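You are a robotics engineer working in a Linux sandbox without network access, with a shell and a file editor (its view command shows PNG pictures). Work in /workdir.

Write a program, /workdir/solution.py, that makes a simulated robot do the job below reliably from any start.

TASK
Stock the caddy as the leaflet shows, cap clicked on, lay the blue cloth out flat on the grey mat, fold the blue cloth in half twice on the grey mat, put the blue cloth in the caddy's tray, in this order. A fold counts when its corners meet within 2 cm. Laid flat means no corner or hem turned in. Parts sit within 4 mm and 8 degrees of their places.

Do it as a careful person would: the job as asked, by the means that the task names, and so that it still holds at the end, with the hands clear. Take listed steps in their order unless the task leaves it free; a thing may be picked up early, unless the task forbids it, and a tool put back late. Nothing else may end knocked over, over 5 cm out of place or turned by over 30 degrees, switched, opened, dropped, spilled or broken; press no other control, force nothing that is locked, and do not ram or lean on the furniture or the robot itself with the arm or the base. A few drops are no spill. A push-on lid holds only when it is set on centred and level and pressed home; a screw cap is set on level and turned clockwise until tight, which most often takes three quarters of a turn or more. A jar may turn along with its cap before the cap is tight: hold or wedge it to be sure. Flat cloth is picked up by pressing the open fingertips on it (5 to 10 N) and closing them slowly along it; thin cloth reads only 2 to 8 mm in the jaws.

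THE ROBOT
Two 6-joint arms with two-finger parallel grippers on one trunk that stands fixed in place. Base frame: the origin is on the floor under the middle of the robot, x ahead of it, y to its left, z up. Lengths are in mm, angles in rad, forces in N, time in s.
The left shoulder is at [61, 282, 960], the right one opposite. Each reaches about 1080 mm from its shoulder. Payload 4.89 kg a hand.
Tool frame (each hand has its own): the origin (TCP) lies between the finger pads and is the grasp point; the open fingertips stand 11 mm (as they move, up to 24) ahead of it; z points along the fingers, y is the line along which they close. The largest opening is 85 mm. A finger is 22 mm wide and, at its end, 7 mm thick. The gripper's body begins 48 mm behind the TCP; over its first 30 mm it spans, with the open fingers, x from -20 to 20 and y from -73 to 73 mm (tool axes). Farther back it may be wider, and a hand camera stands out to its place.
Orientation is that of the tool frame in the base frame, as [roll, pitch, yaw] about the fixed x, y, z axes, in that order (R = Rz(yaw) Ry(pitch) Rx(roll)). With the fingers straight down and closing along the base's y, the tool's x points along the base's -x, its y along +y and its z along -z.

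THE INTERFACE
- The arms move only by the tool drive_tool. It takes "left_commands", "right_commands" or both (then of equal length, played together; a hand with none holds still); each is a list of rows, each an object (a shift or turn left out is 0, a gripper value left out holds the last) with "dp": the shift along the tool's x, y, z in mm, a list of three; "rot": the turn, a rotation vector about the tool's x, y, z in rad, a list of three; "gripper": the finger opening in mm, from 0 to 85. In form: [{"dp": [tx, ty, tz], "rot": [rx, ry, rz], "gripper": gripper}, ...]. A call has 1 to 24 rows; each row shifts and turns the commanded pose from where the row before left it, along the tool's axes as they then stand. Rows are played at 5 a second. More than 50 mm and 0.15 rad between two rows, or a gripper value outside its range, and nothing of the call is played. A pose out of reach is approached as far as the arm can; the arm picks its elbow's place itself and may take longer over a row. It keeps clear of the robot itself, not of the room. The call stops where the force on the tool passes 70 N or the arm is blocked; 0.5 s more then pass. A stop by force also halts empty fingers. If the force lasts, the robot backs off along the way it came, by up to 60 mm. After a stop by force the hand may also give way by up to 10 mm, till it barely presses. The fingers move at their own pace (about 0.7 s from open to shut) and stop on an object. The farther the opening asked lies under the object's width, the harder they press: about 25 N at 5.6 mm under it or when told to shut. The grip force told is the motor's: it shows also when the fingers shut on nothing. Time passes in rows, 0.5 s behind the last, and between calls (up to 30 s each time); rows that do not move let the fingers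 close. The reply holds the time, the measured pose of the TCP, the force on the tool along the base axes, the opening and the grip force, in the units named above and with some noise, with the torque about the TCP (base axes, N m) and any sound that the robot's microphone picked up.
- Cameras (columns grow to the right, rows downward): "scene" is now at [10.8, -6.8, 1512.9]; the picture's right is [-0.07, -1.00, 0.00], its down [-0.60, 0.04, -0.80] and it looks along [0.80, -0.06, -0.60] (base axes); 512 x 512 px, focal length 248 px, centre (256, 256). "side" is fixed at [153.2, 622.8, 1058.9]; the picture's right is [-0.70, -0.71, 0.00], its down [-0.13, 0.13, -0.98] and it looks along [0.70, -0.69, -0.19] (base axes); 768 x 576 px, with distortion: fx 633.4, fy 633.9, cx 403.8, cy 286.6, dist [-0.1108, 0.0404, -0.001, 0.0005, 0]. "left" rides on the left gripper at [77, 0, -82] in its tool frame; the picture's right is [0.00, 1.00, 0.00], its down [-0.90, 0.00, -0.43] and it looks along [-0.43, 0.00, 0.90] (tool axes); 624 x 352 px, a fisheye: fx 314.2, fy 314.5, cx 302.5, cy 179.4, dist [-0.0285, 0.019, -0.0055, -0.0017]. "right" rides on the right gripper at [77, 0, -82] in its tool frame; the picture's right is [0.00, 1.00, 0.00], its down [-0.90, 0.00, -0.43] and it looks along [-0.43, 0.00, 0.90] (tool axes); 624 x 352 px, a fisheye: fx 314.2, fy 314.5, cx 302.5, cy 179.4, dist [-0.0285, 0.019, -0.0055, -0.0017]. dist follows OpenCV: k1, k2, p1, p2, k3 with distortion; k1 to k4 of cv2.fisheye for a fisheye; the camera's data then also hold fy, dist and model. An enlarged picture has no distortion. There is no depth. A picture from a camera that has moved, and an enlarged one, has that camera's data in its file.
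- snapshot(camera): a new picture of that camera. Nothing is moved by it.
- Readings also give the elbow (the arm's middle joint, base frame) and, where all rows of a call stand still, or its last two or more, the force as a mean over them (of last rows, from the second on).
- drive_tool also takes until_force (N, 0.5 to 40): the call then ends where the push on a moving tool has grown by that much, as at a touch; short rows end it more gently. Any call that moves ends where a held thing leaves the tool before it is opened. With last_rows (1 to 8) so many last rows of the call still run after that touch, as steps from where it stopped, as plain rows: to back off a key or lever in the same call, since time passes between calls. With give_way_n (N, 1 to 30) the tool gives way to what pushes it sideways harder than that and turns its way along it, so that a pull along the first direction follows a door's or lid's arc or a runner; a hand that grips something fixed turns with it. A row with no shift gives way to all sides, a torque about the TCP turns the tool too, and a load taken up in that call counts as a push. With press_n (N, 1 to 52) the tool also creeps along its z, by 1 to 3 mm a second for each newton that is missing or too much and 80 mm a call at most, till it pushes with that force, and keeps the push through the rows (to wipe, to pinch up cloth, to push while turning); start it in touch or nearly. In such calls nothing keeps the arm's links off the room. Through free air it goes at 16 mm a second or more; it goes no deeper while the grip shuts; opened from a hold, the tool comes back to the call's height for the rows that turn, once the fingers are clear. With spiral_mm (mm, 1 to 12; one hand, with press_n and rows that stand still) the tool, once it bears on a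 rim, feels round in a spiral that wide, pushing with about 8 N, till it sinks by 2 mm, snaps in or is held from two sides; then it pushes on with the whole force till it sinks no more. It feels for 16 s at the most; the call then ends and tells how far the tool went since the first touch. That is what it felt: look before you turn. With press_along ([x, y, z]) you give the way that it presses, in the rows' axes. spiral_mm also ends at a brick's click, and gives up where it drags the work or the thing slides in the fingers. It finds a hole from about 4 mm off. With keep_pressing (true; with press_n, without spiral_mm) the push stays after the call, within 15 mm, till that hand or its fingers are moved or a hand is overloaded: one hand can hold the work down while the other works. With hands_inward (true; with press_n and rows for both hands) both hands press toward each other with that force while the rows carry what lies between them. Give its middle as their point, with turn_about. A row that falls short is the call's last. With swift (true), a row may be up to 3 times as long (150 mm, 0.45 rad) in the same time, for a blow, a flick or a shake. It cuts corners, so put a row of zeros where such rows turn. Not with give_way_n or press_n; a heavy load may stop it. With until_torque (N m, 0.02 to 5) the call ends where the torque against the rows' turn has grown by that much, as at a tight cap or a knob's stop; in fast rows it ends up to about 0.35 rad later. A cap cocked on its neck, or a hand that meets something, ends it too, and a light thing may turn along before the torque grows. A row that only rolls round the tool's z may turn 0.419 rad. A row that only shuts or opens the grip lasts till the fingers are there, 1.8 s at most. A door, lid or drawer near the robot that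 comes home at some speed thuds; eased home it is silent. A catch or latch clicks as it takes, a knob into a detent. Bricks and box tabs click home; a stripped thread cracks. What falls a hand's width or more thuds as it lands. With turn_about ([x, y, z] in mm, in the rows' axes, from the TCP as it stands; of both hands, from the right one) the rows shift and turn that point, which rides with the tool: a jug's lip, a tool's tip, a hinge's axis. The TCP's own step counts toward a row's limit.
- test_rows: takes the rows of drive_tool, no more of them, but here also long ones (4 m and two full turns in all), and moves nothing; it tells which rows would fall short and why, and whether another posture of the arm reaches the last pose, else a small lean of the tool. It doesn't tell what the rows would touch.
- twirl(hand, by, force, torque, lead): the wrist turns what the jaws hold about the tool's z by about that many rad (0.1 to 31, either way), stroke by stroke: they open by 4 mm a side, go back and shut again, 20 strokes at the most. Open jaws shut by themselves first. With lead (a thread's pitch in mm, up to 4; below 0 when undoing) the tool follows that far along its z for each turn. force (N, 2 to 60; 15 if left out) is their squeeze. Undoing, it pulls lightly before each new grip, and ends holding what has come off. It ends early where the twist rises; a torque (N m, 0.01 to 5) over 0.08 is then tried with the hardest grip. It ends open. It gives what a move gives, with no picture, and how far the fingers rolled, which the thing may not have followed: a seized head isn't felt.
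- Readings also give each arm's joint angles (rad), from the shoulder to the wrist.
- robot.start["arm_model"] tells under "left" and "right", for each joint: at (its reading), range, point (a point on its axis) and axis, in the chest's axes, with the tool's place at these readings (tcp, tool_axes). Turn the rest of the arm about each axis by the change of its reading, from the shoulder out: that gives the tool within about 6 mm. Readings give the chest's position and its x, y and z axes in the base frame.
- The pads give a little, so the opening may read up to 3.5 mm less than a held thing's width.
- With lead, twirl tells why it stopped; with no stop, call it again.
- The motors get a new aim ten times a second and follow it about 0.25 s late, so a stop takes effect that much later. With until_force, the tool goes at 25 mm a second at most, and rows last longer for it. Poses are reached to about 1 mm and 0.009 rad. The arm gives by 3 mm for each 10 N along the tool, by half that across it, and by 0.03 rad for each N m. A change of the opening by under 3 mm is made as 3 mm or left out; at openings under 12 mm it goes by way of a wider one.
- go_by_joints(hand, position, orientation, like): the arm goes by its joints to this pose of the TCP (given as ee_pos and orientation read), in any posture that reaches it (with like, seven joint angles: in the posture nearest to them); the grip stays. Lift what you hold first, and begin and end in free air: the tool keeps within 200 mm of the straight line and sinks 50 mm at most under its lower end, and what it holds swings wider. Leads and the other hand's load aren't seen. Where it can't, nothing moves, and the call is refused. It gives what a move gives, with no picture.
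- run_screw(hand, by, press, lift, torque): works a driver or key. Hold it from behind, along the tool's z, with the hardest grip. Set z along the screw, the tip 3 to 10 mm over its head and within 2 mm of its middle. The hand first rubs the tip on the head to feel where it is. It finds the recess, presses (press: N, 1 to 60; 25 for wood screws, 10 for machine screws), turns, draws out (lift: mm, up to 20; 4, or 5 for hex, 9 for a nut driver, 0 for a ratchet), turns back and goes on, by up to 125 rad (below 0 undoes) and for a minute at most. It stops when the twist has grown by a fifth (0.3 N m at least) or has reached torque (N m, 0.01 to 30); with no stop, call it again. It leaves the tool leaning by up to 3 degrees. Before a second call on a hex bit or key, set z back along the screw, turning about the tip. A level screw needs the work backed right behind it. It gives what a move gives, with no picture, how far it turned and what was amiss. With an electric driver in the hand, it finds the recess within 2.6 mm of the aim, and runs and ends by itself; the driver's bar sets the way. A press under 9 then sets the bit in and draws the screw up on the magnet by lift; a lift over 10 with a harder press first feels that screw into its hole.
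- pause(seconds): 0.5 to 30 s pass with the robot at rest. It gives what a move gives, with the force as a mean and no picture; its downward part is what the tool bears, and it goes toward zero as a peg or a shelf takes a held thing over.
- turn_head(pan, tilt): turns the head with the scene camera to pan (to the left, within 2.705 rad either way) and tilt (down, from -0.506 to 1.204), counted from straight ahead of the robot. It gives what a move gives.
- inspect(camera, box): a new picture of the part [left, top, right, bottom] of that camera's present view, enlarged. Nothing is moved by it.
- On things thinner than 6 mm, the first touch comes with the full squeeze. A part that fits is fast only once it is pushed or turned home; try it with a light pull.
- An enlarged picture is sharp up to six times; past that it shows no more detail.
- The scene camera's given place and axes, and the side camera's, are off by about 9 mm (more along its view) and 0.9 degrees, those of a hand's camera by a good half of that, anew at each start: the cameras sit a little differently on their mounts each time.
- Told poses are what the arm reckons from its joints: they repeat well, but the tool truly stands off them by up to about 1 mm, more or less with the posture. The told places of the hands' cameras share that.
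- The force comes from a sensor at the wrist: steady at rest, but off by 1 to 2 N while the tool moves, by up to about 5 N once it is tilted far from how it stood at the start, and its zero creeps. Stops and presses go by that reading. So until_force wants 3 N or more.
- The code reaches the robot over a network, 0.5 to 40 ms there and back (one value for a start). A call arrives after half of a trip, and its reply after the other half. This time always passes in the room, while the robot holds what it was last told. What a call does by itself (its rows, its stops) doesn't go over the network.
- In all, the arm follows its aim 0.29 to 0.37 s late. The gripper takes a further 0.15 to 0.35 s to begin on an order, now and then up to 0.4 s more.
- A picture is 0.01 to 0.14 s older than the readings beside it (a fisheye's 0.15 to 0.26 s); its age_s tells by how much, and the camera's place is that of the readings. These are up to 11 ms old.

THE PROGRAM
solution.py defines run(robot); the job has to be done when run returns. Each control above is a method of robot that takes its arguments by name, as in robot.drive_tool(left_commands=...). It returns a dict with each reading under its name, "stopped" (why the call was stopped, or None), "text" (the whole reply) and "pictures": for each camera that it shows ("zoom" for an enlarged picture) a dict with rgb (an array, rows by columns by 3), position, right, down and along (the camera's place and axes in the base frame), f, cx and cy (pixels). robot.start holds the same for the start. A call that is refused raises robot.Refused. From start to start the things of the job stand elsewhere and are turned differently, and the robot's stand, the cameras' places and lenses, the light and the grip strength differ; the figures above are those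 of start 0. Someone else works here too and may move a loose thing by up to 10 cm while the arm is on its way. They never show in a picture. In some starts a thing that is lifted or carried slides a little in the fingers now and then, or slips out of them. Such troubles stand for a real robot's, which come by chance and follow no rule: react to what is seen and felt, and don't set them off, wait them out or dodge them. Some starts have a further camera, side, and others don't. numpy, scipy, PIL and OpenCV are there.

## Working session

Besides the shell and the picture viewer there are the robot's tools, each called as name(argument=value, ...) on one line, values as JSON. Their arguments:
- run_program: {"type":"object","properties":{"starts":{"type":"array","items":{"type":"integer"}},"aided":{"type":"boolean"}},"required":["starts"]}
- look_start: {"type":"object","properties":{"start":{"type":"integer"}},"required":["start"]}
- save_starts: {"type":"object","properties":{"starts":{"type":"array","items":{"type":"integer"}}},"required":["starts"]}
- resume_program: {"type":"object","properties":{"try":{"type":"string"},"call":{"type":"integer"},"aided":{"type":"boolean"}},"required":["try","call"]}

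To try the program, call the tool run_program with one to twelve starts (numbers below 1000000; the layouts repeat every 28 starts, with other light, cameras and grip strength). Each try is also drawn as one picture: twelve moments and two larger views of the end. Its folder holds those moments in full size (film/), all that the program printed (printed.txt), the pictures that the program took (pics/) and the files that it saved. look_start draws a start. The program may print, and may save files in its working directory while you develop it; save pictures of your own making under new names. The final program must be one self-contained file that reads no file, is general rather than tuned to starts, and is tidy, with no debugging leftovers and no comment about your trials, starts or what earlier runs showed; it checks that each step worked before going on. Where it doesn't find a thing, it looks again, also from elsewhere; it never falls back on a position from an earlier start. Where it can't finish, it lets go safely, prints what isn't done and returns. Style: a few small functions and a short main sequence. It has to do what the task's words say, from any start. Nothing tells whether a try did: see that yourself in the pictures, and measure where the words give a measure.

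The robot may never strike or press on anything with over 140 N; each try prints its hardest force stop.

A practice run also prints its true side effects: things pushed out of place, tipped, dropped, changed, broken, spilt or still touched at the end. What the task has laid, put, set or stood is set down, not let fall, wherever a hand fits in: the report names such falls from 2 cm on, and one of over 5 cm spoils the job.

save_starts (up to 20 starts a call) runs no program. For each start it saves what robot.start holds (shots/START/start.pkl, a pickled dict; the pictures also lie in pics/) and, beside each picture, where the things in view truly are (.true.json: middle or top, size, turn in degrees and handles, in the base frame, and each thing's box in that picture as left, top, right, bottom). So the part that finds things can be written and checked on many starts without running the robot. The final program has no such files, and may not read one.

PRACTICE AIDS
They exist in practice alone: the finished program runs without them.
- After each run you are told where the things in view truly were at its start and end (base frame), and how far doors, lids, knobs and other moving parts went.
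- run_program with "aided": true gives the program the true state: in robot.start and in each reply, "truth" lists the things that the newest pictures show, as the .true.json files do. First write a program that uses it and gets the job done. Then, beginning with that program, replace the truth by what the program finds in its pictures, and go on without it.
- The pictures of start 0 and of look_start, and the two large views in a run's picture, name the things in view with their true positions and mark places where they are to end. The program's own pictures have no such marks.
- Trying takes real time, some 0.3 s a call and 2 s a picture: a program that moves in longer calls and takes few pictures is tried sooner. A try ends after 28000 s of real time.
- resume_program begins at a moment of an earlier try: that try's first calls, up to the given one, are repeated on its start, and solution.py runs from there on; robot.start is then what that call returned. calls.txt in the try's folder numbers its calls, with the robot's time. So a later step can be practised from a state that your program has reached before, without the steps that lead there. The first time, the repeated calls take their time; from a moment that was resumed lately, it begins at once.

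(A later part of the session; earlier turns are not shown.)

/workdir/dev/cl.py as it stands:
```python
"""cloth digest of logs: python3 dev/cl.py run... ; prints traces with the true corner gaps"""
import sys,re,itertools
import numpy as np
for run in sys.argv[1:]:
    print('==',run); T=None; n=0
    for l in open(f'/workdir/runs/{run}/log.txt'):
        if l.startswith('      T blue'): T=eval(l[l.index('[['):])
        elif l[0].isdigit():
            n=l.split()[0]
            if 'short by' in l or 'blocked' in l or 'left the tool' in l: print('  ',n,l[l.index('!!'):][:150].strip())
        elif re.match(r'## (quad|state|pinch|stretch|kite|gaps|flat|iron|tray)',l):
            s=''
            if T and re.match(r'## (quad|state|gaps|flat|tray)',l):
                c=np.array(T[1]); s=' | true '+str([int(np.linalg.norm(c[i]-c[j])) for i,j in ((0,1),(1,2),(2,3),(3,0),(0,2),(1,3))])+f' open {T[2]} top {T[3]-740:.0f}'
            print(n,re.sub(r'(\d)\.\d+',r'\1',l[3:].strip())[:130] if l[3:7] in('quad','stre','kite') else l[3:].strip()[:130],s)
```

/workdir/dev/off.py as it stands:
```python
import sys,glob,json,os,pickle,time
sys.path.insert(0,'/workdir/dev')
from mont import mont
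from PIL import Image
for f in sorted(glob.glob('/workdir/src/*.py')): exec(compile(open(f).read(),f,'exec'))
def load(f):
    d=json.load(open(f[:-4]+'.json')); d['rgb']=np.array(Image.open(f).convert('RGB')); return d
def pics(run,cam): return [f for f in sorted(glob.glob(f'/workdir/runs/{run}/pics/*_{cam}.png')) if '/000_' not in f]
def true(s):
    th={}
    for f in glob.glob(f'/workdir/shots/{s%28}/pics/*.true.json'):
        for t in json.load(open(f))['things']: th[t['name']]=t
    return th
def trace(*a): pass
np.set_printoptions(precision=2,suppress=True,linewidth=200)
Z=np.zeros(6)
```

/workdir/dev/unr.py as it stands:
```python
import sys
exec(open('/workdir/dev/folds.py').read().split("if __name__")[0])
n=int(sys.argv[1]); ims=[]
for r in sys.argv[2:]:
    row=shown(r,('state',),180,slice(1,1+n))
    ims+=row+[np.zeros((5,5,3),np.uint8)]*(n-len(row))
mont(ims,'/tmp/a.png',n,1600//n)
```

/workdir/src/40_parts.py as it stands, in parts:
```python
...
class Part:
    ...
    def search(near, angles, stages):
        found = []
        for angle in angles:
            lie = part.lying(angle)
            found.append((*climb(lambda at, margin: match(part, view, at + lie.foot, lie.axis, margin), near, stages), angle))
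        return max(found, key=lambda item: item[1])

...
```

```bash
cd /workdir; R=$(for s in 1 5 8 10 12 13 15 16 17 21 23 24; do echo 040_start$s; done); python3 dev/cl.py $R | sed 's/ *!! .*(row/ (row/' | cut -c1-150 | grep -v "state 0.2[23]"; python3 dev/unr.py 6 040_start1 040_start5 040_start8 040_start10 040_start12 040_start13
```

```text
== 040_start1
41 flat variant {'rounds': 6, 'press': 11, 'tilt': 1.0, 'inset': 36, 'drag': 26} 
53 pinch {'left': (2.4, 4.0), 'right': (2.1, 20.8)} 
56 stretch 144 250 
65 state 0.702 [207.9  284.52 229.31 298.85] [ 8.74  3.42 12.6  43.1 ]  | true [200, 263, 168, 248, 374, 240] open 0.7 top 20
75 pinch {'left': (1.5, 12.2), 'right': (1.5, 4.3)} 
80 pinch {'right': (3.6, 24.9)} 
84 stretch 240 250 
93 state 0.747 [289.53 201.84 301.44 242.44] [4.02 2.48 7.18 5.26]  | true [216, 269, 182, 287, 354, 329] open 0.71 top 21
103 pinch {'left': (2.4, 7.2), 'right': (2.1, 24.8)} 
106 stretch 111 250 
115 state 0.741 [278.24 307.86 310.42 172.35] [ 5.17  6.49 49.91 16.21]  | true [277, 237, 167, 160, 327, 197] open 0.73 top 26
125 pinch {'left': (0.0, 20.1), 'right': (2.7, 3.4)} 
131 pinch {'left': (2.4, 19.5)} 
134 stretch 223 250 
143 state 0.975 [289.12 293.48 292.06 291.83] [ 5.23 12.83  6.78  5.6 ]  | true [287, 291, 289, 288, 413, 403] open 0.96 top 12
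153 pinch {'left': (2.1, 5.0), 'right': (0.0, 1.9)} 
159 pinch {'right': (1.5, 23.6)} 
163 stretch 222 250 
172 state 0.954 [296.06 278.45 289.57 292.33] [ 5.    5.58 13.27  9.08]  | true [262, 281, 290, 292, 408, 386] open 0.94 top 19
182 pinch {'left': (1.2, 24.3), 'right': (2.1, 24.0)} 
   184 !! stopped in row 24 (left hand): the held thing left the tool; the commanded pose is now the measured one |  {'stopped in row 24 (left hand)':
184 pinch give up ['right'] 
== 040_start5
43 flat variant {'rounds': 6, 'press': 11, 'tilt': 1.0, 'inset': 36, 'drag': 26} 
55 pinch {'left': (3.2, 5.0), 'right': (2.4, 5.2)} 
58 stretch 150 250 
67 state 0.912 [294.09 290.3  257.67 290.11] [ 6.31 12.04  3.78  7.62]  | true [288, 278, 252, 292, 408, 375] open 0.9 top 22
77 pinch {'left': (2.8, 7.5), 'right': (0.8, 0.4)} 
83 pinch {'right': (2.0, 14.9)} 
87 stretch 236 250 
96 state 0.935 [291.61 261.88 298.5  295.62] [ 6.16  6.66  6.7  12.15]  | true [292, 285, 254, 293, 406, 387] open 0.92 top 27
106 pinch {'left': (0.0, 33.6), 'right': (2.0, 37.6)} 
112 pinch {'left': (2.0, 25.9)} 
116 stretch 248 250 
125 state 0.949 [296.37 297.67 270.28 289.85] [8.   2.48 4.28 6.01]  | true [289, 289, 288, 233, 415, 360] open 0.93 top 16
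135 pinch {'left': (2.4, 4.5), 'right': (2.0, 5.0)} 
139 stretch 199 250 
148 state 0.840 [269.52 261.27 298.11 257.31] [ 2.48 11.98 13.65  6.88]  | true [294, 218, 242, 241, 363, 340] open 0.82 top 24
158 pinch {'left': (2.0, 42.0), 'right': (2.4, 42.0)} 
162 stretch 199 250 
171 state 0.761 [258.96 269.83 245.32 253.25] [ 6.86  6.59  5.8  21.61]  | true [220, 234, 223, 232, 310, 333] open 0.74 top 25
181 pinch {'left': (6.0, 6.9), 'right': (2.0, 41.8)} 
184 stretch 104 250 
== 040_start8
43 flat variant {'rounds': 6, 'press': 11, 'tilt': 1.0, 'inset': 36, 'drag': 26} 
55 pinch {'left': (2.4, 8.0), 'right': (2.0, 44.6)} 
58 stretch 144 250 
67 state 0.737 [201.04 294.33 265.09 295.51] [ 2.4   3.05 17.81 57.63]  | true [201, 271, 190, 237, 382, 241] open 0.72 top 23
76 pinch {'left': (2.0, 45.3), 'right': (0.9, 0.8)} 
82 pinch {'right': (2.4, 44.4)} 
86 stretch 239 250 
95 state 0.818 [292.88 201.2  309.46 280.8 ] [ 4.83  2.16 12.5  14.13]  | true [172, 257, 283, 290, 405, 276] open 0.79 top 17
105 pinch {'left': (1.5, 0.0), 'right': (2.4, 44.5)} 
111 pinch {'left': (2.0, 44.4)} 
   112 (row 9: the arm would meet the other arm; short by 12.0 mm and 0.0 rad)'}
112 pinch give up ['left', 'right'] 
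123 state 0.678 [211.58 285.03 201.43 289.64] [ 3.25 15.63 11.39 14.38]  | true [261, 145, 263, 161, 295, 311] open 0.67 top 28
133 pinch {'left': (3.3, 44.6), 'right': (2.0, 44.4)} 
136 stretch 110 250 
145 state 0.645 [198.26 284.29 214.03 278.85] [ 8.48 29.77 34.86 20.2 ]  | true [250, 194, 169, 216, 306, 274] open 0.63 top 30
155 pinch {'left': (2.0, 44.7), 'right': (0.0, 23.7)} 
161 pinch {'right': (2.0, 30.2)} 
164 stretch 189 250 
173 state 0.900 [271.13 266.66 292.9  294.47] [ 6.   13.41  9.69  3.5 ]  | true [249, 238, 292, 291, 402, 349] open 0.89 top 24
183 pinch {'left': (2.9, 4.3), 'right': (2.0, 16.7)} 
186 pinch give up ['right'] 
   187 !! stopped in row 5 (left hand): the held thing left the tool; the commanded pose is now the measured one |  {'stopped in row 5 (left hand)': '
== 040_start10
43 flat variant {'rounds': 6, 'press': 11, 'tilt': 1.0, 'inset': 30, 'drag': 20} 
55 pinch {'left': (2.4, 8.8), 'right': (2.4, 5.1)} 
58 stretch 176 250 
67 state 0.919 [291.15 286.64 277.29 290.2 ] [ 3.09 12.83 14.15 41.68]  | true [286, 257, 232, 239, 401, 307] open 0.91 top 19
77 pinch {'left': (2.4, 27.9), 'right': (2.4, 5.8)} 
81 stretch 215 250 
90 state 0.989 [292.71 291.4  297.01 291.05] [ 3.62  1.79 10.64  7.37]  | true [293, 286, 292, 291, 419, 402] open 0.98 top 8
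100 pinch {'left': (0.0, 12.5), 'right': (2.4, 27.9)} 
106 pinch {'left': (2.0, 27.5)} 
110 stretch 236 250 
119 state 0.987 [298.18 296.29 287.27 292.14] [5.36 2.18 5.29 2.3 ]  | true [295, 290, 293, 289, 420, 405] open 0.97 top 11
129 pinch {'left': (1.3, 27.8), 'right': (2.4, 28.0)} 
139 gaps 1.078 [315.09 146.72 289.12 166.45] [18.79  7.11  7.75  5.18]  | true [295, 20, 296, 30, 313, 277] open 0.52 top 13
151 pinch edge 0.058 2.400 27.500 1.000 
168 pinch edge 0.073 3.200 27.700 1.000 
185 pinch edge 0.058 2.800 27.600 1.000 
190 pinch give up [] 
194 gaps 2.088 [300.85 143.27 293.9  166.32] [19.53 11.3   8.07  1.91]  | true [293, 23, 294, 30, 311, 274] open 0.51 top 15
== 040_start12
43 flat variant {'rounds': 6, 'press': 11, 'tilt': 1.0, 'inset': 30, 'drag': 20} 
55 pinch {'left': (4.4, 2.0), 'right': (2.3, 19.7)} 
58 stretch 165 250 
67 state 0.930 [288.95 291.86 287.87 285.63] [ 2.74 14.6   3.94 42.18]  | true [283, 278, 229, 236, 414, 296] open 0.92 top 14
77 pinch {'left': (2.3, 19.1), 'right': (0.0, 16.5)} 
83 pinch {'right': (2.0, 19.7)} 
87 stretch 234 250 
96 state 0.983 [291.77 290.49 295.64 291.16] [ 3.56  2.15 14.13  4.58]  | true [291, 289, 288, 291, 419, 400] open 0.97 top 12
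106 pinch {'left': (0.0, 8.8), 'right': (2.9, 19.9)} 
112 pinch {'left': (2.0, 17.4)} 
116 stretch 247 250 
125 state 0.994 [296.42 296.62 290.44 293.43] [6.92 3.28 2.9  1.57]  | true [294, 292, 293, 290, 419, 408] open 0.98 top 10
135 pinch {'left': (2.0, 19.6), 'right': (2.3, 20.1)} 
145 gaps 1.069 [315.11 151.2  296.01 156.18] [18.22  7.1   7.12  5.19]  | true [294, 20, 296, 24, 313, 277] open 0.52 top 13
157 pinch edge 0.058 2.900 20.000 0.529 
174 pinch edge 0.073 2.900 19.600 0.859 
190 pinch edge 0.058 3.200 19.900 0.224 
198 gaps 1.082 [152.17 161.5  145.66 154.66] [7.35 5.3  4.82 9.1 ]  | true [16, 15, 26, 26, 18, 15] open 0.26 top 20
209 pinch edge 0.117 3.600 19.500 0.000 
217 tray [162.21 152.29 156.97 151.51] [6.79 4.1  7.04 4.07]  | true [19, 12, 16, 22, 19, 6] open 0.26 top 24
== 040_start13
44 flat variant {'rounds': 6, 'press': 11, 'tilt': 1.0, 'inset': 30, 'drag': 20} 
56 pinch {'left': (2.6, 2.6), 'right': (2.6, 4.3)} 
60 stretch 183 250 
69 state 0.927 [288.14 284.87 287.64 296.03] [ 2.91  9.26  3.23 53.79]  | true [283, 275, 217, 240, 411, 288] open 0.91 top 13
79 pinch {'left': (1.9, 25.4), 'right': (2.6, 5.8)} 
   83 !! stopped in row 9 (right hand): the held thing left the tool; the commanded pose is now the measured one |  {'stopped in row 9 (right hand)': 
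83 stretch 238 250 
85 pinch give up ['left'] 
94 state 0.422 [225.76 370.83 279.5  254.15] [92.36 48.32 56.59 24.92]  | true [120, 274, 280, 133, 364, 26] open 0.41 top 24
104 pinch {'left': (0.0, 20.7), 'right': (7.7, 6.1)} 
110 pinch {'left': (0.0, 20.6)} 
110 pinch give up ['right'] 
119 state 0.427 [192.11 367.26 224.29 247.3 ] [79.54 22.24 43.27 12.54]  | true [120, 275, 288, 137, 337, 31] open 0.39 top 25
129 pinch {'left': (2.6, 26.3), 'right': (0.0, 19.3)} 
135 pinch {'right': (1.6, 25.7)} 
139 stretch 103 250 
148 state 0.640 [339.67 148.8  247.72 319.93] [113.81  18.35   6.74  10.8 ]  | true [123, 213, 168, 130, 173, 248] open 0.62 top 38
158 pinch {'left': (1.9, 22.4), 'right': (1.9, 6.2)} 
161 stretch 187 250 
170 state 0.766 [325.27 325.88 214.41 220.72] [ 6.62 72.76 16.27 14.47]  | true [93, 182, 234, 183, 258, 206] open 0.74 top 20
180 pinch {'left': (1.9, 26.0), 'right': (2.6, 26.2)} 
183 stretch 109 250 
== 040_start15
43 flat variant {'rounds': 6, 'press': 11, 'tilt': 1.0, 'inset': 30, 'drag': 20} 
55 pinch {'left': (3.2, 7.8), 'right': (2.4, 7.0)} 
59 stretch 187 250 
68 state 0.952 [288.02 286.89 290.08 295.7 ] [ 2.66  9.72  4.3  36.23]  | true [284, 278, 244, 244, 413, 320] open 0.93 top 16
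77 pinch {'left': (2.8, 6.4), 'right': (0.0, 22.6)} 
83 pinch {'right': (2.0, 27.1)} 
87 stretch 230 250 
96 state 0.984 [293.95 285.49 296.82 294.71] [ 3.93  1.42 13.73  6.23]  | true [287, 285, 291, 293, 415, 402] open 0.97 top 10
106 pinch {'left': (2.4, 3.8), 'right': (2.4, 28.2)} 
   108 !! stopped in row 21 (left hand): the held thing left the tool; the commanded pose is now the measured one |  {'stopped in row 21 (left hand)':
108 pinch give up ['right'] 
120 state 0.439 [429.12 308.53  51.02 208.43] [40.36 83.85 50.57 32.71]  | true [267, 211, 273, 205, 333, 88] open 0.45 top 32
130 pinch {'left': (2.8, 27.9), 'right': (5.2, 3.4)} 
133 stretch 107 250 
142 state 0.357 [167.06 217.13 189.33 281.53] [13.75  8.25 32.63 42.61]  | true [175, 199, 242, 114, 353, 94] open 0.37 top 32
152 pinch {'left': (3.2, 27.7), 'right': (3.2, 27.9)} 
155 stretch 100 250 
164 state 0.342 [171.14 252.86 133.14 250.92] [14.65 15.97 28.51 31.74]  | true [183, 179, 250, 96, 346, 98] open 0.36 top 31
174 pinch {'left': (4.0, 10.0), 'right': (3.6, 27.6)} 
177 stretch 249 250 
== 040_start16
44 flat variant {'rounds': 6, 'press': 11, 'tilt': 1.0, 'inset': 36, 'drag': 26} 
56 pinch {'left': (1.6, 43.1), 'right': (1.9, 43.0)} 
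59 stretch 154 250 
68 state 0.786 [232.19 285.23 252.58 287.25] [ 3.5   5.29 14.64 32.23]  | true [228, 256, 220, 244, 377, 289] open 0.78 top 22
78 pinch {'left': (3.5, 10.4), 'right': (3.2, 8.0)} 
82 stretch 228 250 
84 pinch give up ['left'] 
93 state 0.433 [170.83 295.48 194.47 244.75] [24.87 24.57 32.58 39.26]  | true [135, 277, 184, 206, 354, 200] open 0.43 top 33
103 pinch {'left': (0.0, 34.6), 'right': (1.9, 42.9)} 
109 pinch {'left': (0.0, 34.3)} 
109 pinch give up ['right'] 
118 state 0.433 [168.07 281.05 199.82 242.54] [19.2  18.86 24.53 45.9 ]  | true [109, 274, 194, 206, 338, 195] open 0.42 top 30
128 pinch {'left': (1.6, 42.5), 'right': (2.9, 42.4)} 
131 stretch 114 250 
140 state 0.682 [295.83 197.67 280.15 225.13] [ 6.52  6.26 14.94 38.38]  | true [168, 167, 144, 293, 235, 297] open 0.64 top 26
150 pinch {'left': (0.3, 40.6), 'right': (1.9, 42.9)} 
156 pinch {'left': (1.9, 42.9)} 
159 stretch 107 250 
168 state 0.598 [220.86 304.16 162.62 253.95] [15.79 13.12  3.83  9.73]  | true [273, 157, 121, 179, 259, 237] open 0.57 top 29
178 pinch {'left': (1.9, 7.2), 'right': (1.9, 43.0)} 
181 stretch 247 250 
   183 !! stopped in row 4 (left hand): the held thing left the tool; the commanded pose is now the measured one |  {'stopped in row 4 (left hand)': '
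183 pinch give up ['right'] 
== 040_start17
43 flat variant {'rounds': 6, 'press': 11, 'tilt': 1.0, 'inset': 30, 'drag': 20} 
55 pinch {'left': (2.4, 8.9), 'right': (3.3, 4.0)} 
58 stretch 145 250 
67 state 0.715 [199.69 289.59 249.83 298.13] [ 3.7   4.53 10.73 56.15]  | true [196, 270, 182, 238, 376, 241] open 0.71 top 21
77 pinch {'left': (0.4, 0.0), 'right': (4.0, 10.4)} 
83 pinch {'left': (7.9, 3.4)} 
87 stretch 248 250 
96 state 0.811 [295.93 205.73 299.8  276.85] [ 5.82  3.12  5.3  14.23]  | true [150, 272, 276, 292, 406, 264] open 0.78 top 25
106 pinch {'left': (2.4, 32.6), 'right': (2.9, 8.0)} 
110 stretch 151 250 
119 state 0.720 [292.14 201.83 292.18 228.74] [ 4.76  7.03  6.69 11.75]  | true [138, 256, 169, 292, 353, 266] open 0.71 top 22
129 pinch {'left': (2.4, 15.1), 'right': (2.0, 14.7)} 
132 stretch 110 250 
141 state 0.697 [257.25 279.   181.05 313.32] [49.1  13.44  9.78 10.58]  | true [196, 209, 201, 286, 380, 226] open 0.69 top 27
151 pinch {'left': (2.0, 29.5), 'right': (1.5, 32.9)} 
155 stretch 239 250 
164 state 0.981 [290.86 294.64 292.59 291.53] [ 3.13  6.35  6.04 15.02]  | true [289, 284, 288, 292, 415, 400] open 0.97 top 15
173 pinch {'left': (2.0, 27.1), 'right': (3.3, 3.8)} 
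177 stretch 245 250 
== 040_start21
43 flat variant {'rounds': 6, 'press': 11, 'tilt': 1.0, 'inset': 30, 'drag': 20} 
55 pinch {'left': (2.4, 6.6), 'right': (2.4, 13.0)} 
58 stretch 171 250 
67 state 0.940 [290.92 284.36 281.09 290.16] [ 2.21 12.07 10.32  6.24]  | true [284, 267, 276, 292, 402, 389] open 0.93 top 17
77 pinch {'left': (2.9, 4.4), 'right': (0.0, 27.7)} 
83 pinch {'right': (1.9, 34.6)} 
87 stretch 245 250 
96 state 0.982 [291.65 290.13 294.88 294.98] [8.13 8.04 3.2  8.81]  | true [292, 286, 288, 291, 415, 404] open 0.97 top 11
106 pinch {'left': (1.7, 5.1), 'right': (2.9, 7.9)} 
112 pinch {'left': (2.4, 8.4)} 
116 stretch 238 250 
125 state 0.986 [292.57 298.45 291.97 289.91] [7.89 9.2  6.24 6.22]  | true [289, 288, 289, 292, 416, 403] open 0.98 top 9
135 pinch {'left': (2.9, 5.5), 'right': (0.0, 28.5)} 
141 pinch {'right': (1.7, 35.1)} 
145 stretch 242 250 
154 state 0.991 [292.2  291.66 295.55 296.01] [7.46 6.28 5.18 8.36]  | true [292, 288, 285, 296, 415, 407] open 0.98 top 12
164 pinch {'left': (1.2, 0.3), 'right': (2.9, 6.4)} 
170 pinch {'left': (1.7, 34.5)} 
174 stretch 236 250 
183 state 0.997 [295.14 297.51 294.8  290.81] [7.23 6.63 4.61 5.12]  | true [291, 291, 292, 293, 417, 408] open 0.98 top 8
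193 pinch {'left': (2.9, 9.0), 'right': (1.9, 3.9)} 
197 stretch 244 250 
== 040_start23
44 flat variant {'rounds': 6, 'press': 11, 'tilt': 1.0, 'inset': 36, 'drag': 26} 
56 pinch {'left': (1.5, 45.0), 'right': (2.3, 6.9)} 
60 stretch 181 250 
69 state 0.937 [289.62 280.03 285.29 303.1 ] [ 2.9  10.09  6.31 46.48]  | true [285, 265, 233, 246, 407, 312] open 0.93 top 17
79 pinch {'left': (1.5, 44.8), 'right': (1.5, 44.6)} 
83 stretch 206 250 
92 state 0.983 [293.28 292.92 294.53 289.53] [5.46 1.73 4.59 3.24]  | true [289, 289, 285, 293, 417, 400] open 0.98 top 9
102 pinch {'left': (1.9, 44.3), 'right': (1.9, 44.4)} 
112 gaps 1.068 [156.37 298.11 154.5  300.99] [2.88 2.43 2.78 5.13]  | true [8, 294, 9, 293, 301, 286] open 0.51 top 14
124 pinch edge 0.058 2.300 45.000 0.765 
141 pinch edge 0.073 2.300 45.300 0.600 
158 pinch edge 0.058 2.700 44.800 0.624 
163 pinch give up [] 
167 gaps 2.015 [154.97 280.03 154.33 293.88] [ 7.57 11.35  1.91  3.86]  | true [3, 291, 8, 287, 294, 284] open 0.48 top 19
== 040_start24
43 flat variant {'rounds': 6, 'press': 11, 'tilt': 1.0, 'inset': 30, 'drag': 20} 
55 pinch {'left': (1.6, 27.6), 'right': (1.6, 27.9)} 
59 stretch 182 250 
68 state 0.944 [285.96 288.11 292.73 292.27] [ 2.31  8.15  3.16 43.07]  | true [282, 278, 240, 241, 415, 310] open 0.94 top 11
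78 pinch {'left': (2.7, 5.1), 'right': (1.6, 4.5)} 
84 pinch {'right': (2.7, 6.3)} 
88 stretch 228 250 
97 state 0.983 [293.44 290.14 296.37 289.89] [ 5.95  2.07 20.22  7.67]  | true [289, 281, 289, 291, 414, 398] open 0.97 top 18
106 pinch {'left': (3.1, 3.3), 'right': (2.0, 28.2)} 
110 stretch 244 250 
112 pinch give up ['right'] 
   117 !! stopped in row 4 (left hand): the held thing left the tool; the commanded pose is now the measured one |  {'stopped in row 4 (left hand)': '
121 state 0.968 [293.41 283.72 290.03 296.68] [9.54 5.21 9.35 3.44]  | true [297, 281, 286, 291, 413, 403] open 0.96 top 11
131 pinch {'left': (2.7, 3.4), 'right': (2.0, 27.6)} 
135 stretch 241 250 
144 state 0.992 [295.57 290.48 295.9  294.72] [4.52 4.96 6.53 5.91]  | true [296, 292, 287, 292, 414, 410] open 0.98 top 11
153 pinch {'left': (2.3, 28.0), 'right': (2.3, 27.5)} 
163 gaps 1.050 [299. 153. 299. 153.] [4.69 4.89 1.47 2.  ]  | true [9, 291, 4, 296, 294, 293] open 0.5 top 13
175 pinch edge 0.058 2.300 28.700 0.176 
183 gaps 1.048 [154.14 145.74 152.99 150.55] [3.85 4.38 8.99 5.31]  | true [5, 5, 12, 15, 8, 10] open 0.25 top 36
195 pinch edge 0.117 3.500 27.600 0.000 
203 tray [156.43 150.68 150.25 152.45] [ 5.43  7.86  5.92 10.71]  | true [6, 2, 12, 18, 6, 12] open 0.26 top 36
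```

View /tmp/a.png

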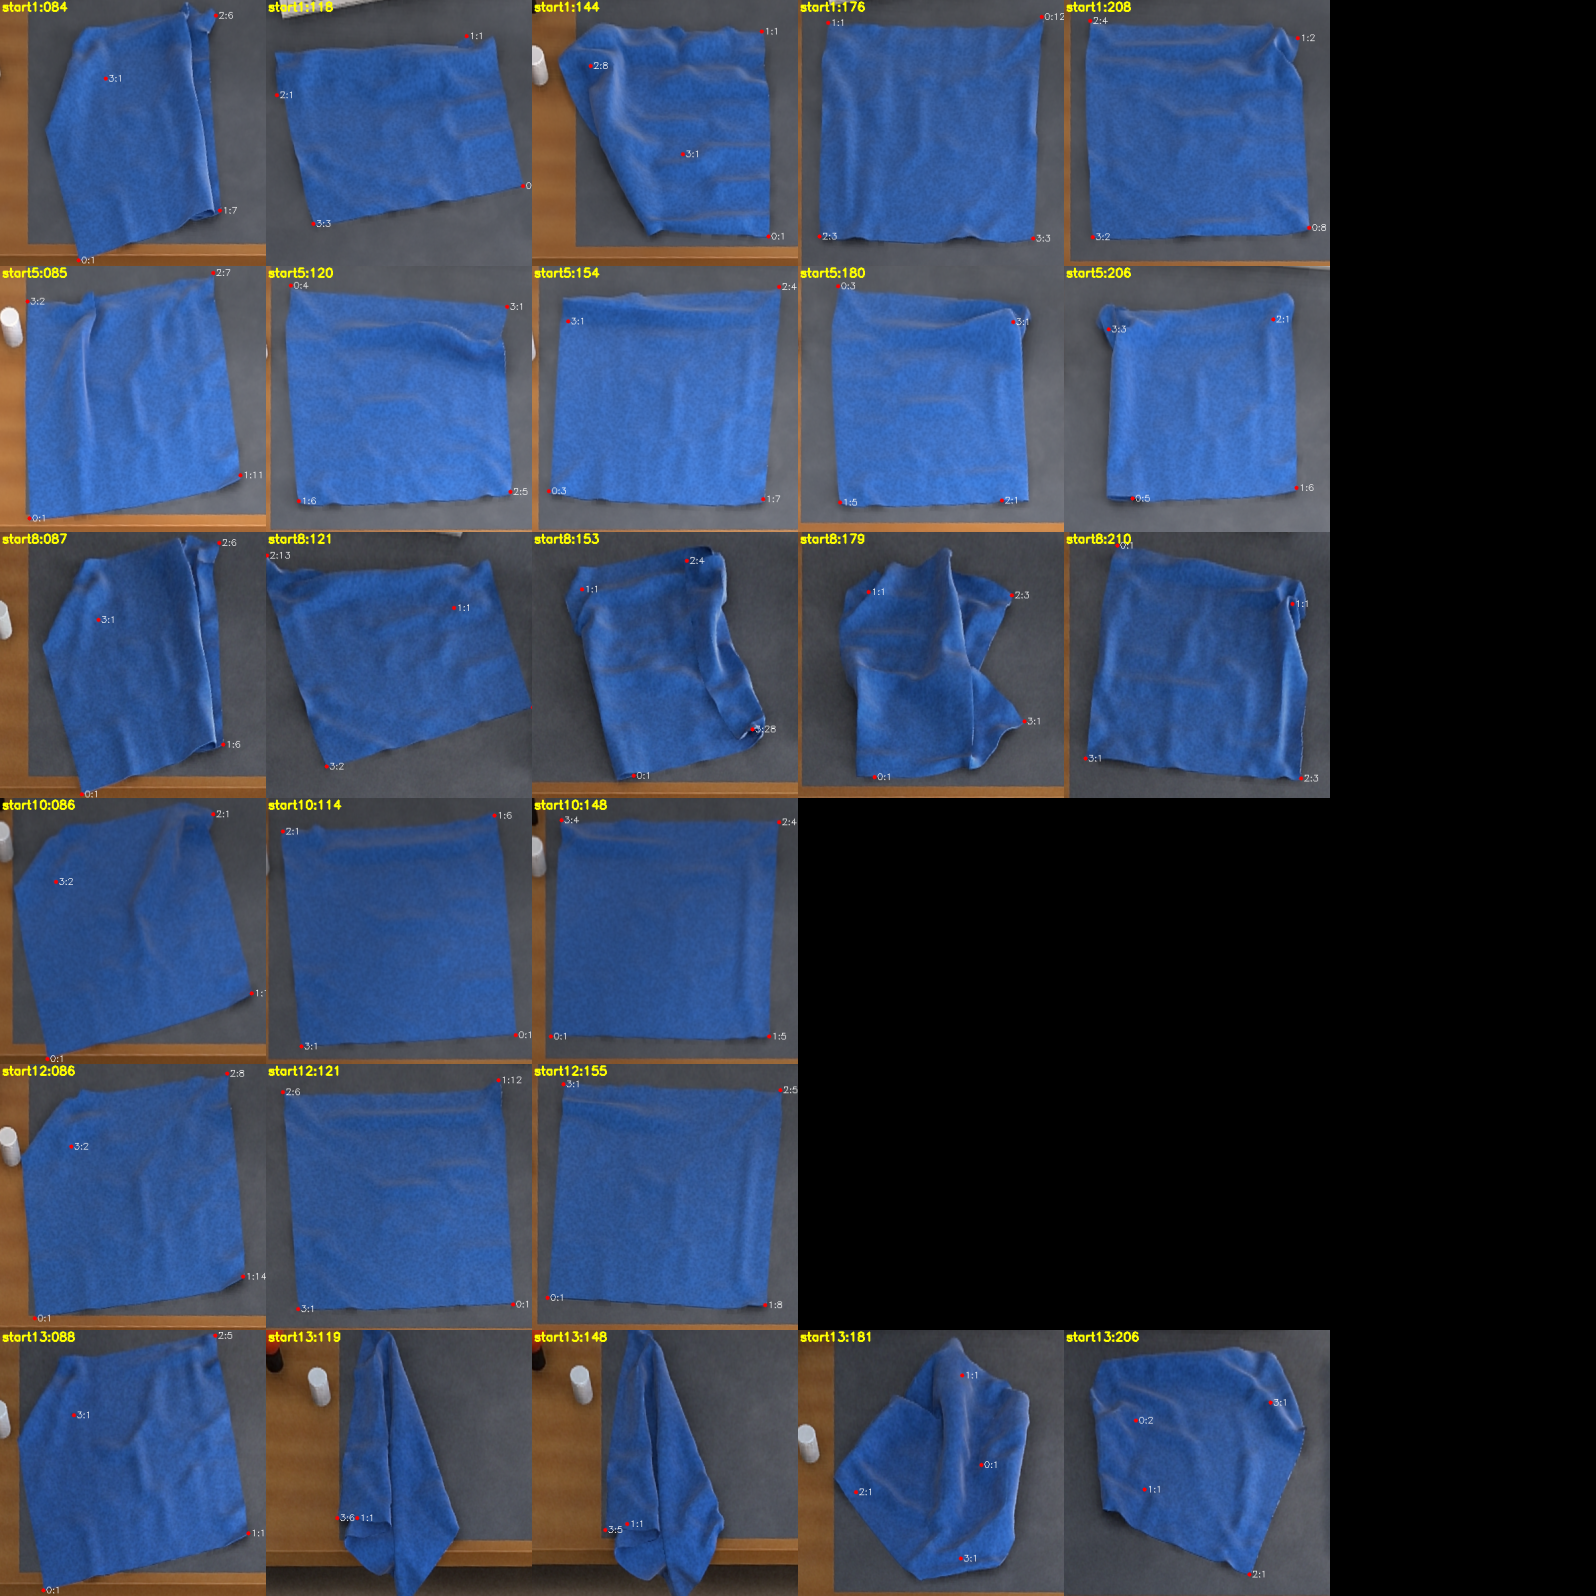

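```bash
cd /workdir; cat > dev/f1.py <<'E'
"""fold-1 pinch places against the true middles"""
import sys,re
import numpy as np
for run in sys.argv[1:]:
    L=open(f'/workdir/runs/{run}/log.txt').read().split('\n')
    g=[i for i,l in enumerate(L) if l.startswith('## gaps')]
    if not g: continue
    s=max(i for i,l in enumerate(L[:g[0]]) if l.startswith('## state'))
    def T(i): 
        l=next(l for l in L[i::-1] if l.startswith('      T blue')); return np.array(eval(l[l.index('[['):])[1])
    p=[i for i in range(s,g[0]) if 'press_n=7' in L[i]]
    c=T(s); out=[]
    for i in (p[0],p[1]):
        for h in 'lr':
            m=re.search(r' %s(\[[^\]]*\]) F'%h,L[i])
            if not m: continue
            x=np.array(eval(m[1])); k=np.argsort(c[:,1])[2:] if h=='l' else np.argsort(c[:,1])[:2]
            a,b=c[k][np.argsort(c[k][:,0])]; u=(b-a)/np.linalg.norm(b-a)
            out.append(f'{h} off {(x-(a+b)/2)[:2]@u[:2]:+.1f} (len {np.linalg.norm(b-a):.0f})')
    c1=T(p[1]+1); e=T(g[0])
    print(run,out[:2]); 
    for h,k in (('l',np.argsort(c[:,1])[2:]),('r',np.argsort(c[:,1])[:2])):
        n,f=k[np.argsort(c[k][:,0])]
        print('    ',h,'moved in pinch: near',(c1[n]-c[n])[:2],'far',(c1[f]-c[f])[:2],' end far-near',(e[f]-e[n]))
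E
python3 dev/f1.py 040_start10 040_start12 040_start23 040_start24 032_start5 032_start10 032_start15 032_start17; grep -h "## pinch {" runs/032_*/log.txt | python3 -c "
import sys
w=[v for l in sys.stdin for v in eval(l[9:]).values()]
print(len(w),sum(a<1.0 for a,b in w),sum(b<15 and a>=1 for a,b in w))"; python3 dev/folds.py 040_start10 040_start12 040_start23 040_start24
```

```text
040_start10 ['l off -1.2 (len 289)', 'r off -0.1 (len 290)']
     l moved in pinch: near [16.  3.] far [-4.  2.]  end far-near [-24. -18.   3.]
     r moved in pinch: near [13.  2.] far [-12.   0.]  end far-near [  6. -18.  -7.]
040_start12 ['l off -0.5 (len 291)', 'r off -1.5 (len 293)']
     l moved in pinch: near [38.  9.] far [-9.  3.]  end far-near [-18. -17.   1.]
     r moved in pinch: near [13.  9.] far [-14.   1.]  end far-near [  4. -19.  -7.]
040_start23 ['l off -2.0 (len 286)', 'r off +0.3 (len 289)']
     l moved in pinch: near [10.  1.] far [-10.   0.]  end far-near [ 2.  8. -5.]
     r moved in pinch: near [12. -1.] far [-12.  -1.]  end far-near [ 5.  7. -1.]
040_start24 ['l off -1.9 (len 296)', 'r off +1.3 (len 287)']
     l moved in pinch: near [14.  1.] far [-13.   1.]  end far-near [ 3.  3. -9.]
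     r moved in pinch: near [14. -1.] far [-8.  0.]  end far-near [ 2. -2. -3.]
032_start5 ['l off -2.2 (len 283)', 'r off +2.8 (len 285)']
     l moved in pinch: near [11.  4.] far [-10.   1.]  end far-near [-3.  4. -6.]
     r moved in pinch: near [14. -1.] far [-8. -1.]  end far-near [  0.   0. -11.]
032_start10 ['l off -2.9 (len 280)', 'r off +1.0 (len 279)']
     l moved in pinch: near [15.  3.] far [ 0. -1.]  end far-near [-25.  -3.  -3.]
     r moved in pinch: near [11.  0.] far [-4. -2.]  end far-near [ -1. -10.   0.]
032_start15 ['l off -4.1 (len 293)', 'r off +11.8 (len 262)']
     l moved in pinch: near [9. 0.] far [-15.   5.]  end far-near [ 0.  3. -5.]
     r moved in pinch: near [12. -1.] far [-7.  3.]  end far-near [21. 18. -1.]
032_start17 ['l off -2.6 (len 284)', 'r off +0.3 (len 289)']
     l moved in pinch: near [18.  4.] far [ 1. -5.]  end far-near [-23.  -4.  -6.]
     r moved in pinch: near [11.  3.] far [-11.  -5.]  end far-near [ 5. -9.  0.]
164 6 35
```

View /tmp/a.png

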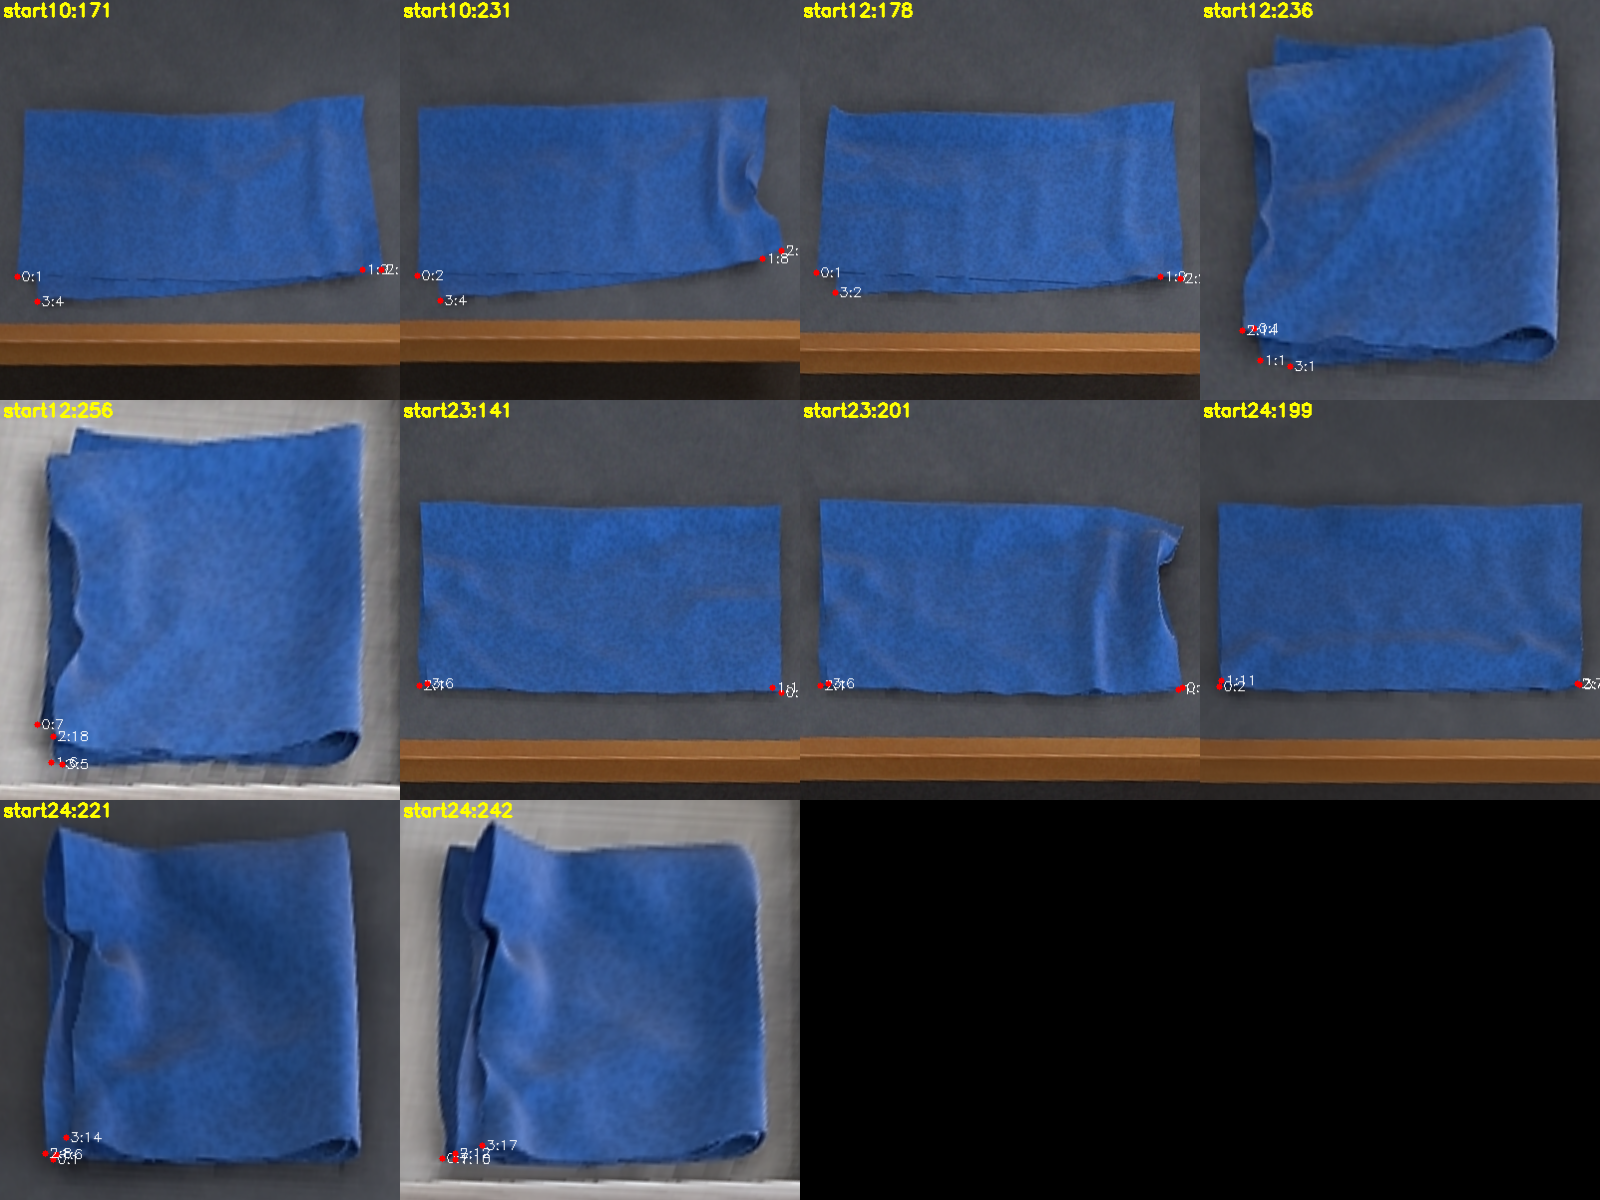

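```bash
cd /workdir; python3 - <<'E'
import glob,cv2,numpy as np
ims=[]
for r in ('040_start10','040_start23','040_start12','040_start24'):
    fs=sorted(glob.glob(f'runs/{r}/pics/*_left.png'))[-3:]
    row=[]
    for f in fs:
        im=cv2.imread(f)[60:352,130:490]; im=cv2.resize(im,None,fx=1.4,fy=1.4); cv2.putText(im,r[4:]+f[-13:-9],(5,15),0,0.5,(0,255,255),1); row.append(im)
    ims.append(np.hstack(row))
cv2.imwrite('/tmp/a.png',np.vstack(ims))
E
sed -n '/^112 /,/^128 /p' runs/040_start23/log.txt | cut -c1-190
```

```text
112 None inspe camera=scene box=[179, 240, 338, 342]
## gaps 1.068 [156.37 298.11 154.5  300.99] [2.88 2.43 2.78 5.13]
113 245.3 drive left=18 l[738.9, -181.2, 836.4] F[-0.5, -0.3, 0.6] w70.3 g0.1
114 246.2 drive left=1 l[739.0, -181.0, 836.4] F[-0.2, -0.5, 0.5] w70.3 g0.1
115 None inspe camera=left box=[199, 69, 389, 226]
116 247.8 drive left=4 l[737.3, -180.4, 810.2] F[-0.7, -0.4, 1.2] w38.4 g0.0
117 249.1 drive left=3 l[737.1, -181.5, 810.1] F[0.0, -0.5, 0.6] w38.4 g0.0
118 250.6 drive left=4 l[736.9, -181.6, 771.1] F[-0.3, -0.8, 0.6] w38.4 g0.1
119 253.1 drive left=9 press_n=11 l[737.6, -182.2, 764.2] F[-4.1, -1.4, 10.7] w39.1 g1.9
      T blue cloth [[735.0, -41.0, 743.0], [[663.0, -192.0, 742.0], [668.0, -185.0, 741.0], [669.0, 109.0, 741.0], [667.0, 102.0, 746.0]], 0.51, 754.0]
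120 257.6 drive left=12 press_n=11 l[738.7, -165.8, 766.3] F[-0.1, -3.3, 9.1] w4.6 g1.7
      T blue cloth [[735.0, -45.0, 743.0], [[675.0, -198.0, 741.0], [679.0, -191.0, 741.0], [668.0, 101.0, 741.0], [666.0, 94.0, 746.0]], 0.48, 759.0]
121 259.9 drive left=6 press_n=2 l[737.6, -165.0, 766.8] F[0.1, -1.1, 2.5] w2.3 g44.4
      T blue cloth [[735.0, -45.0, 743.0], [[676.0, -197.0, 741.0], [680.0, -190.0, 741.0], [668.0, 101.0, 741.0], [666.0, 94.0, 746.0]], 0.48, 759.0]
122 262.0 drive left=7 l[737.3, -164.6, 800.4] F[-0.5, -0.6, 0.0] w2.3 g44.9
      T blue cloth [[735.0, -45.0, 748.0], [[675.0, -195.0, 763.0], [678.0, -190.0, 741.0], [668.0, 101.0, 741.0], [666.0, 94.0, 746.0]], 0.48, 792.0]
123 263.3 drive left=3 l[738.3, -164.6, 801.4] F[-0.1, -0.3, 0.0] w2.3 g45.0
      T blue cloth [[735.0, -45.0, 748.0], [[676.0, -195.0, 764.0], [679.0, -191.0, 741.0], [668.0, 101.0, 741.0], [666.0, 94.0, 746.0]], 0.48, 793.0]
124 None snaps camera=left
## pinch edge 0.058 2.300 45.000 0.765
125 264.9 drive left=4 l[737.6, -165.5, 769.5] F[-1.2, -0.8, 1.1] w2.3 g44.7
      T blue cloth [[734.0, -45.0, 743.0], [[673.0, -196.0, 741.0], [672.0, -189.0, 741.0], [668.0, 101.0, 741.0], [666.0, 94.0, 746.0]], 0.49, 761.0]
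126 267.0 drive left=7 press_n=5 l[737.7, -165.8, 766.6] F[-1.2, -0.6, 4.8] w2.3 g44.4
      T blue cloth [[734.0, -45.0, 743.0], [[674.0, -195.0, 741.0], [672.0, -189.0, 741.0], [668.0, 101.0, 741.0], [666.0, 94.0, 746.0]], 0.49, 758.0]
127 269.9 drive left=11 press_n=5 l[737.6, -180.3, 765.2] F[-0.5, -0.3, 4.6] w35.0 g0.5
      T blue cloth [[732.0, -61.0, 743.0], [[670.0, -206.0, 747.0], [668.0, -209.0, 741.0], [666.0, 86.0, 741.0], [664.0, 79.0, 746.0]], 0.48, 760.0]
128 271.2 drive left=3 l[737.5, -179.4, 808.6] F[-0.5, -0.9, 0.4] w34.6 g0.0
```

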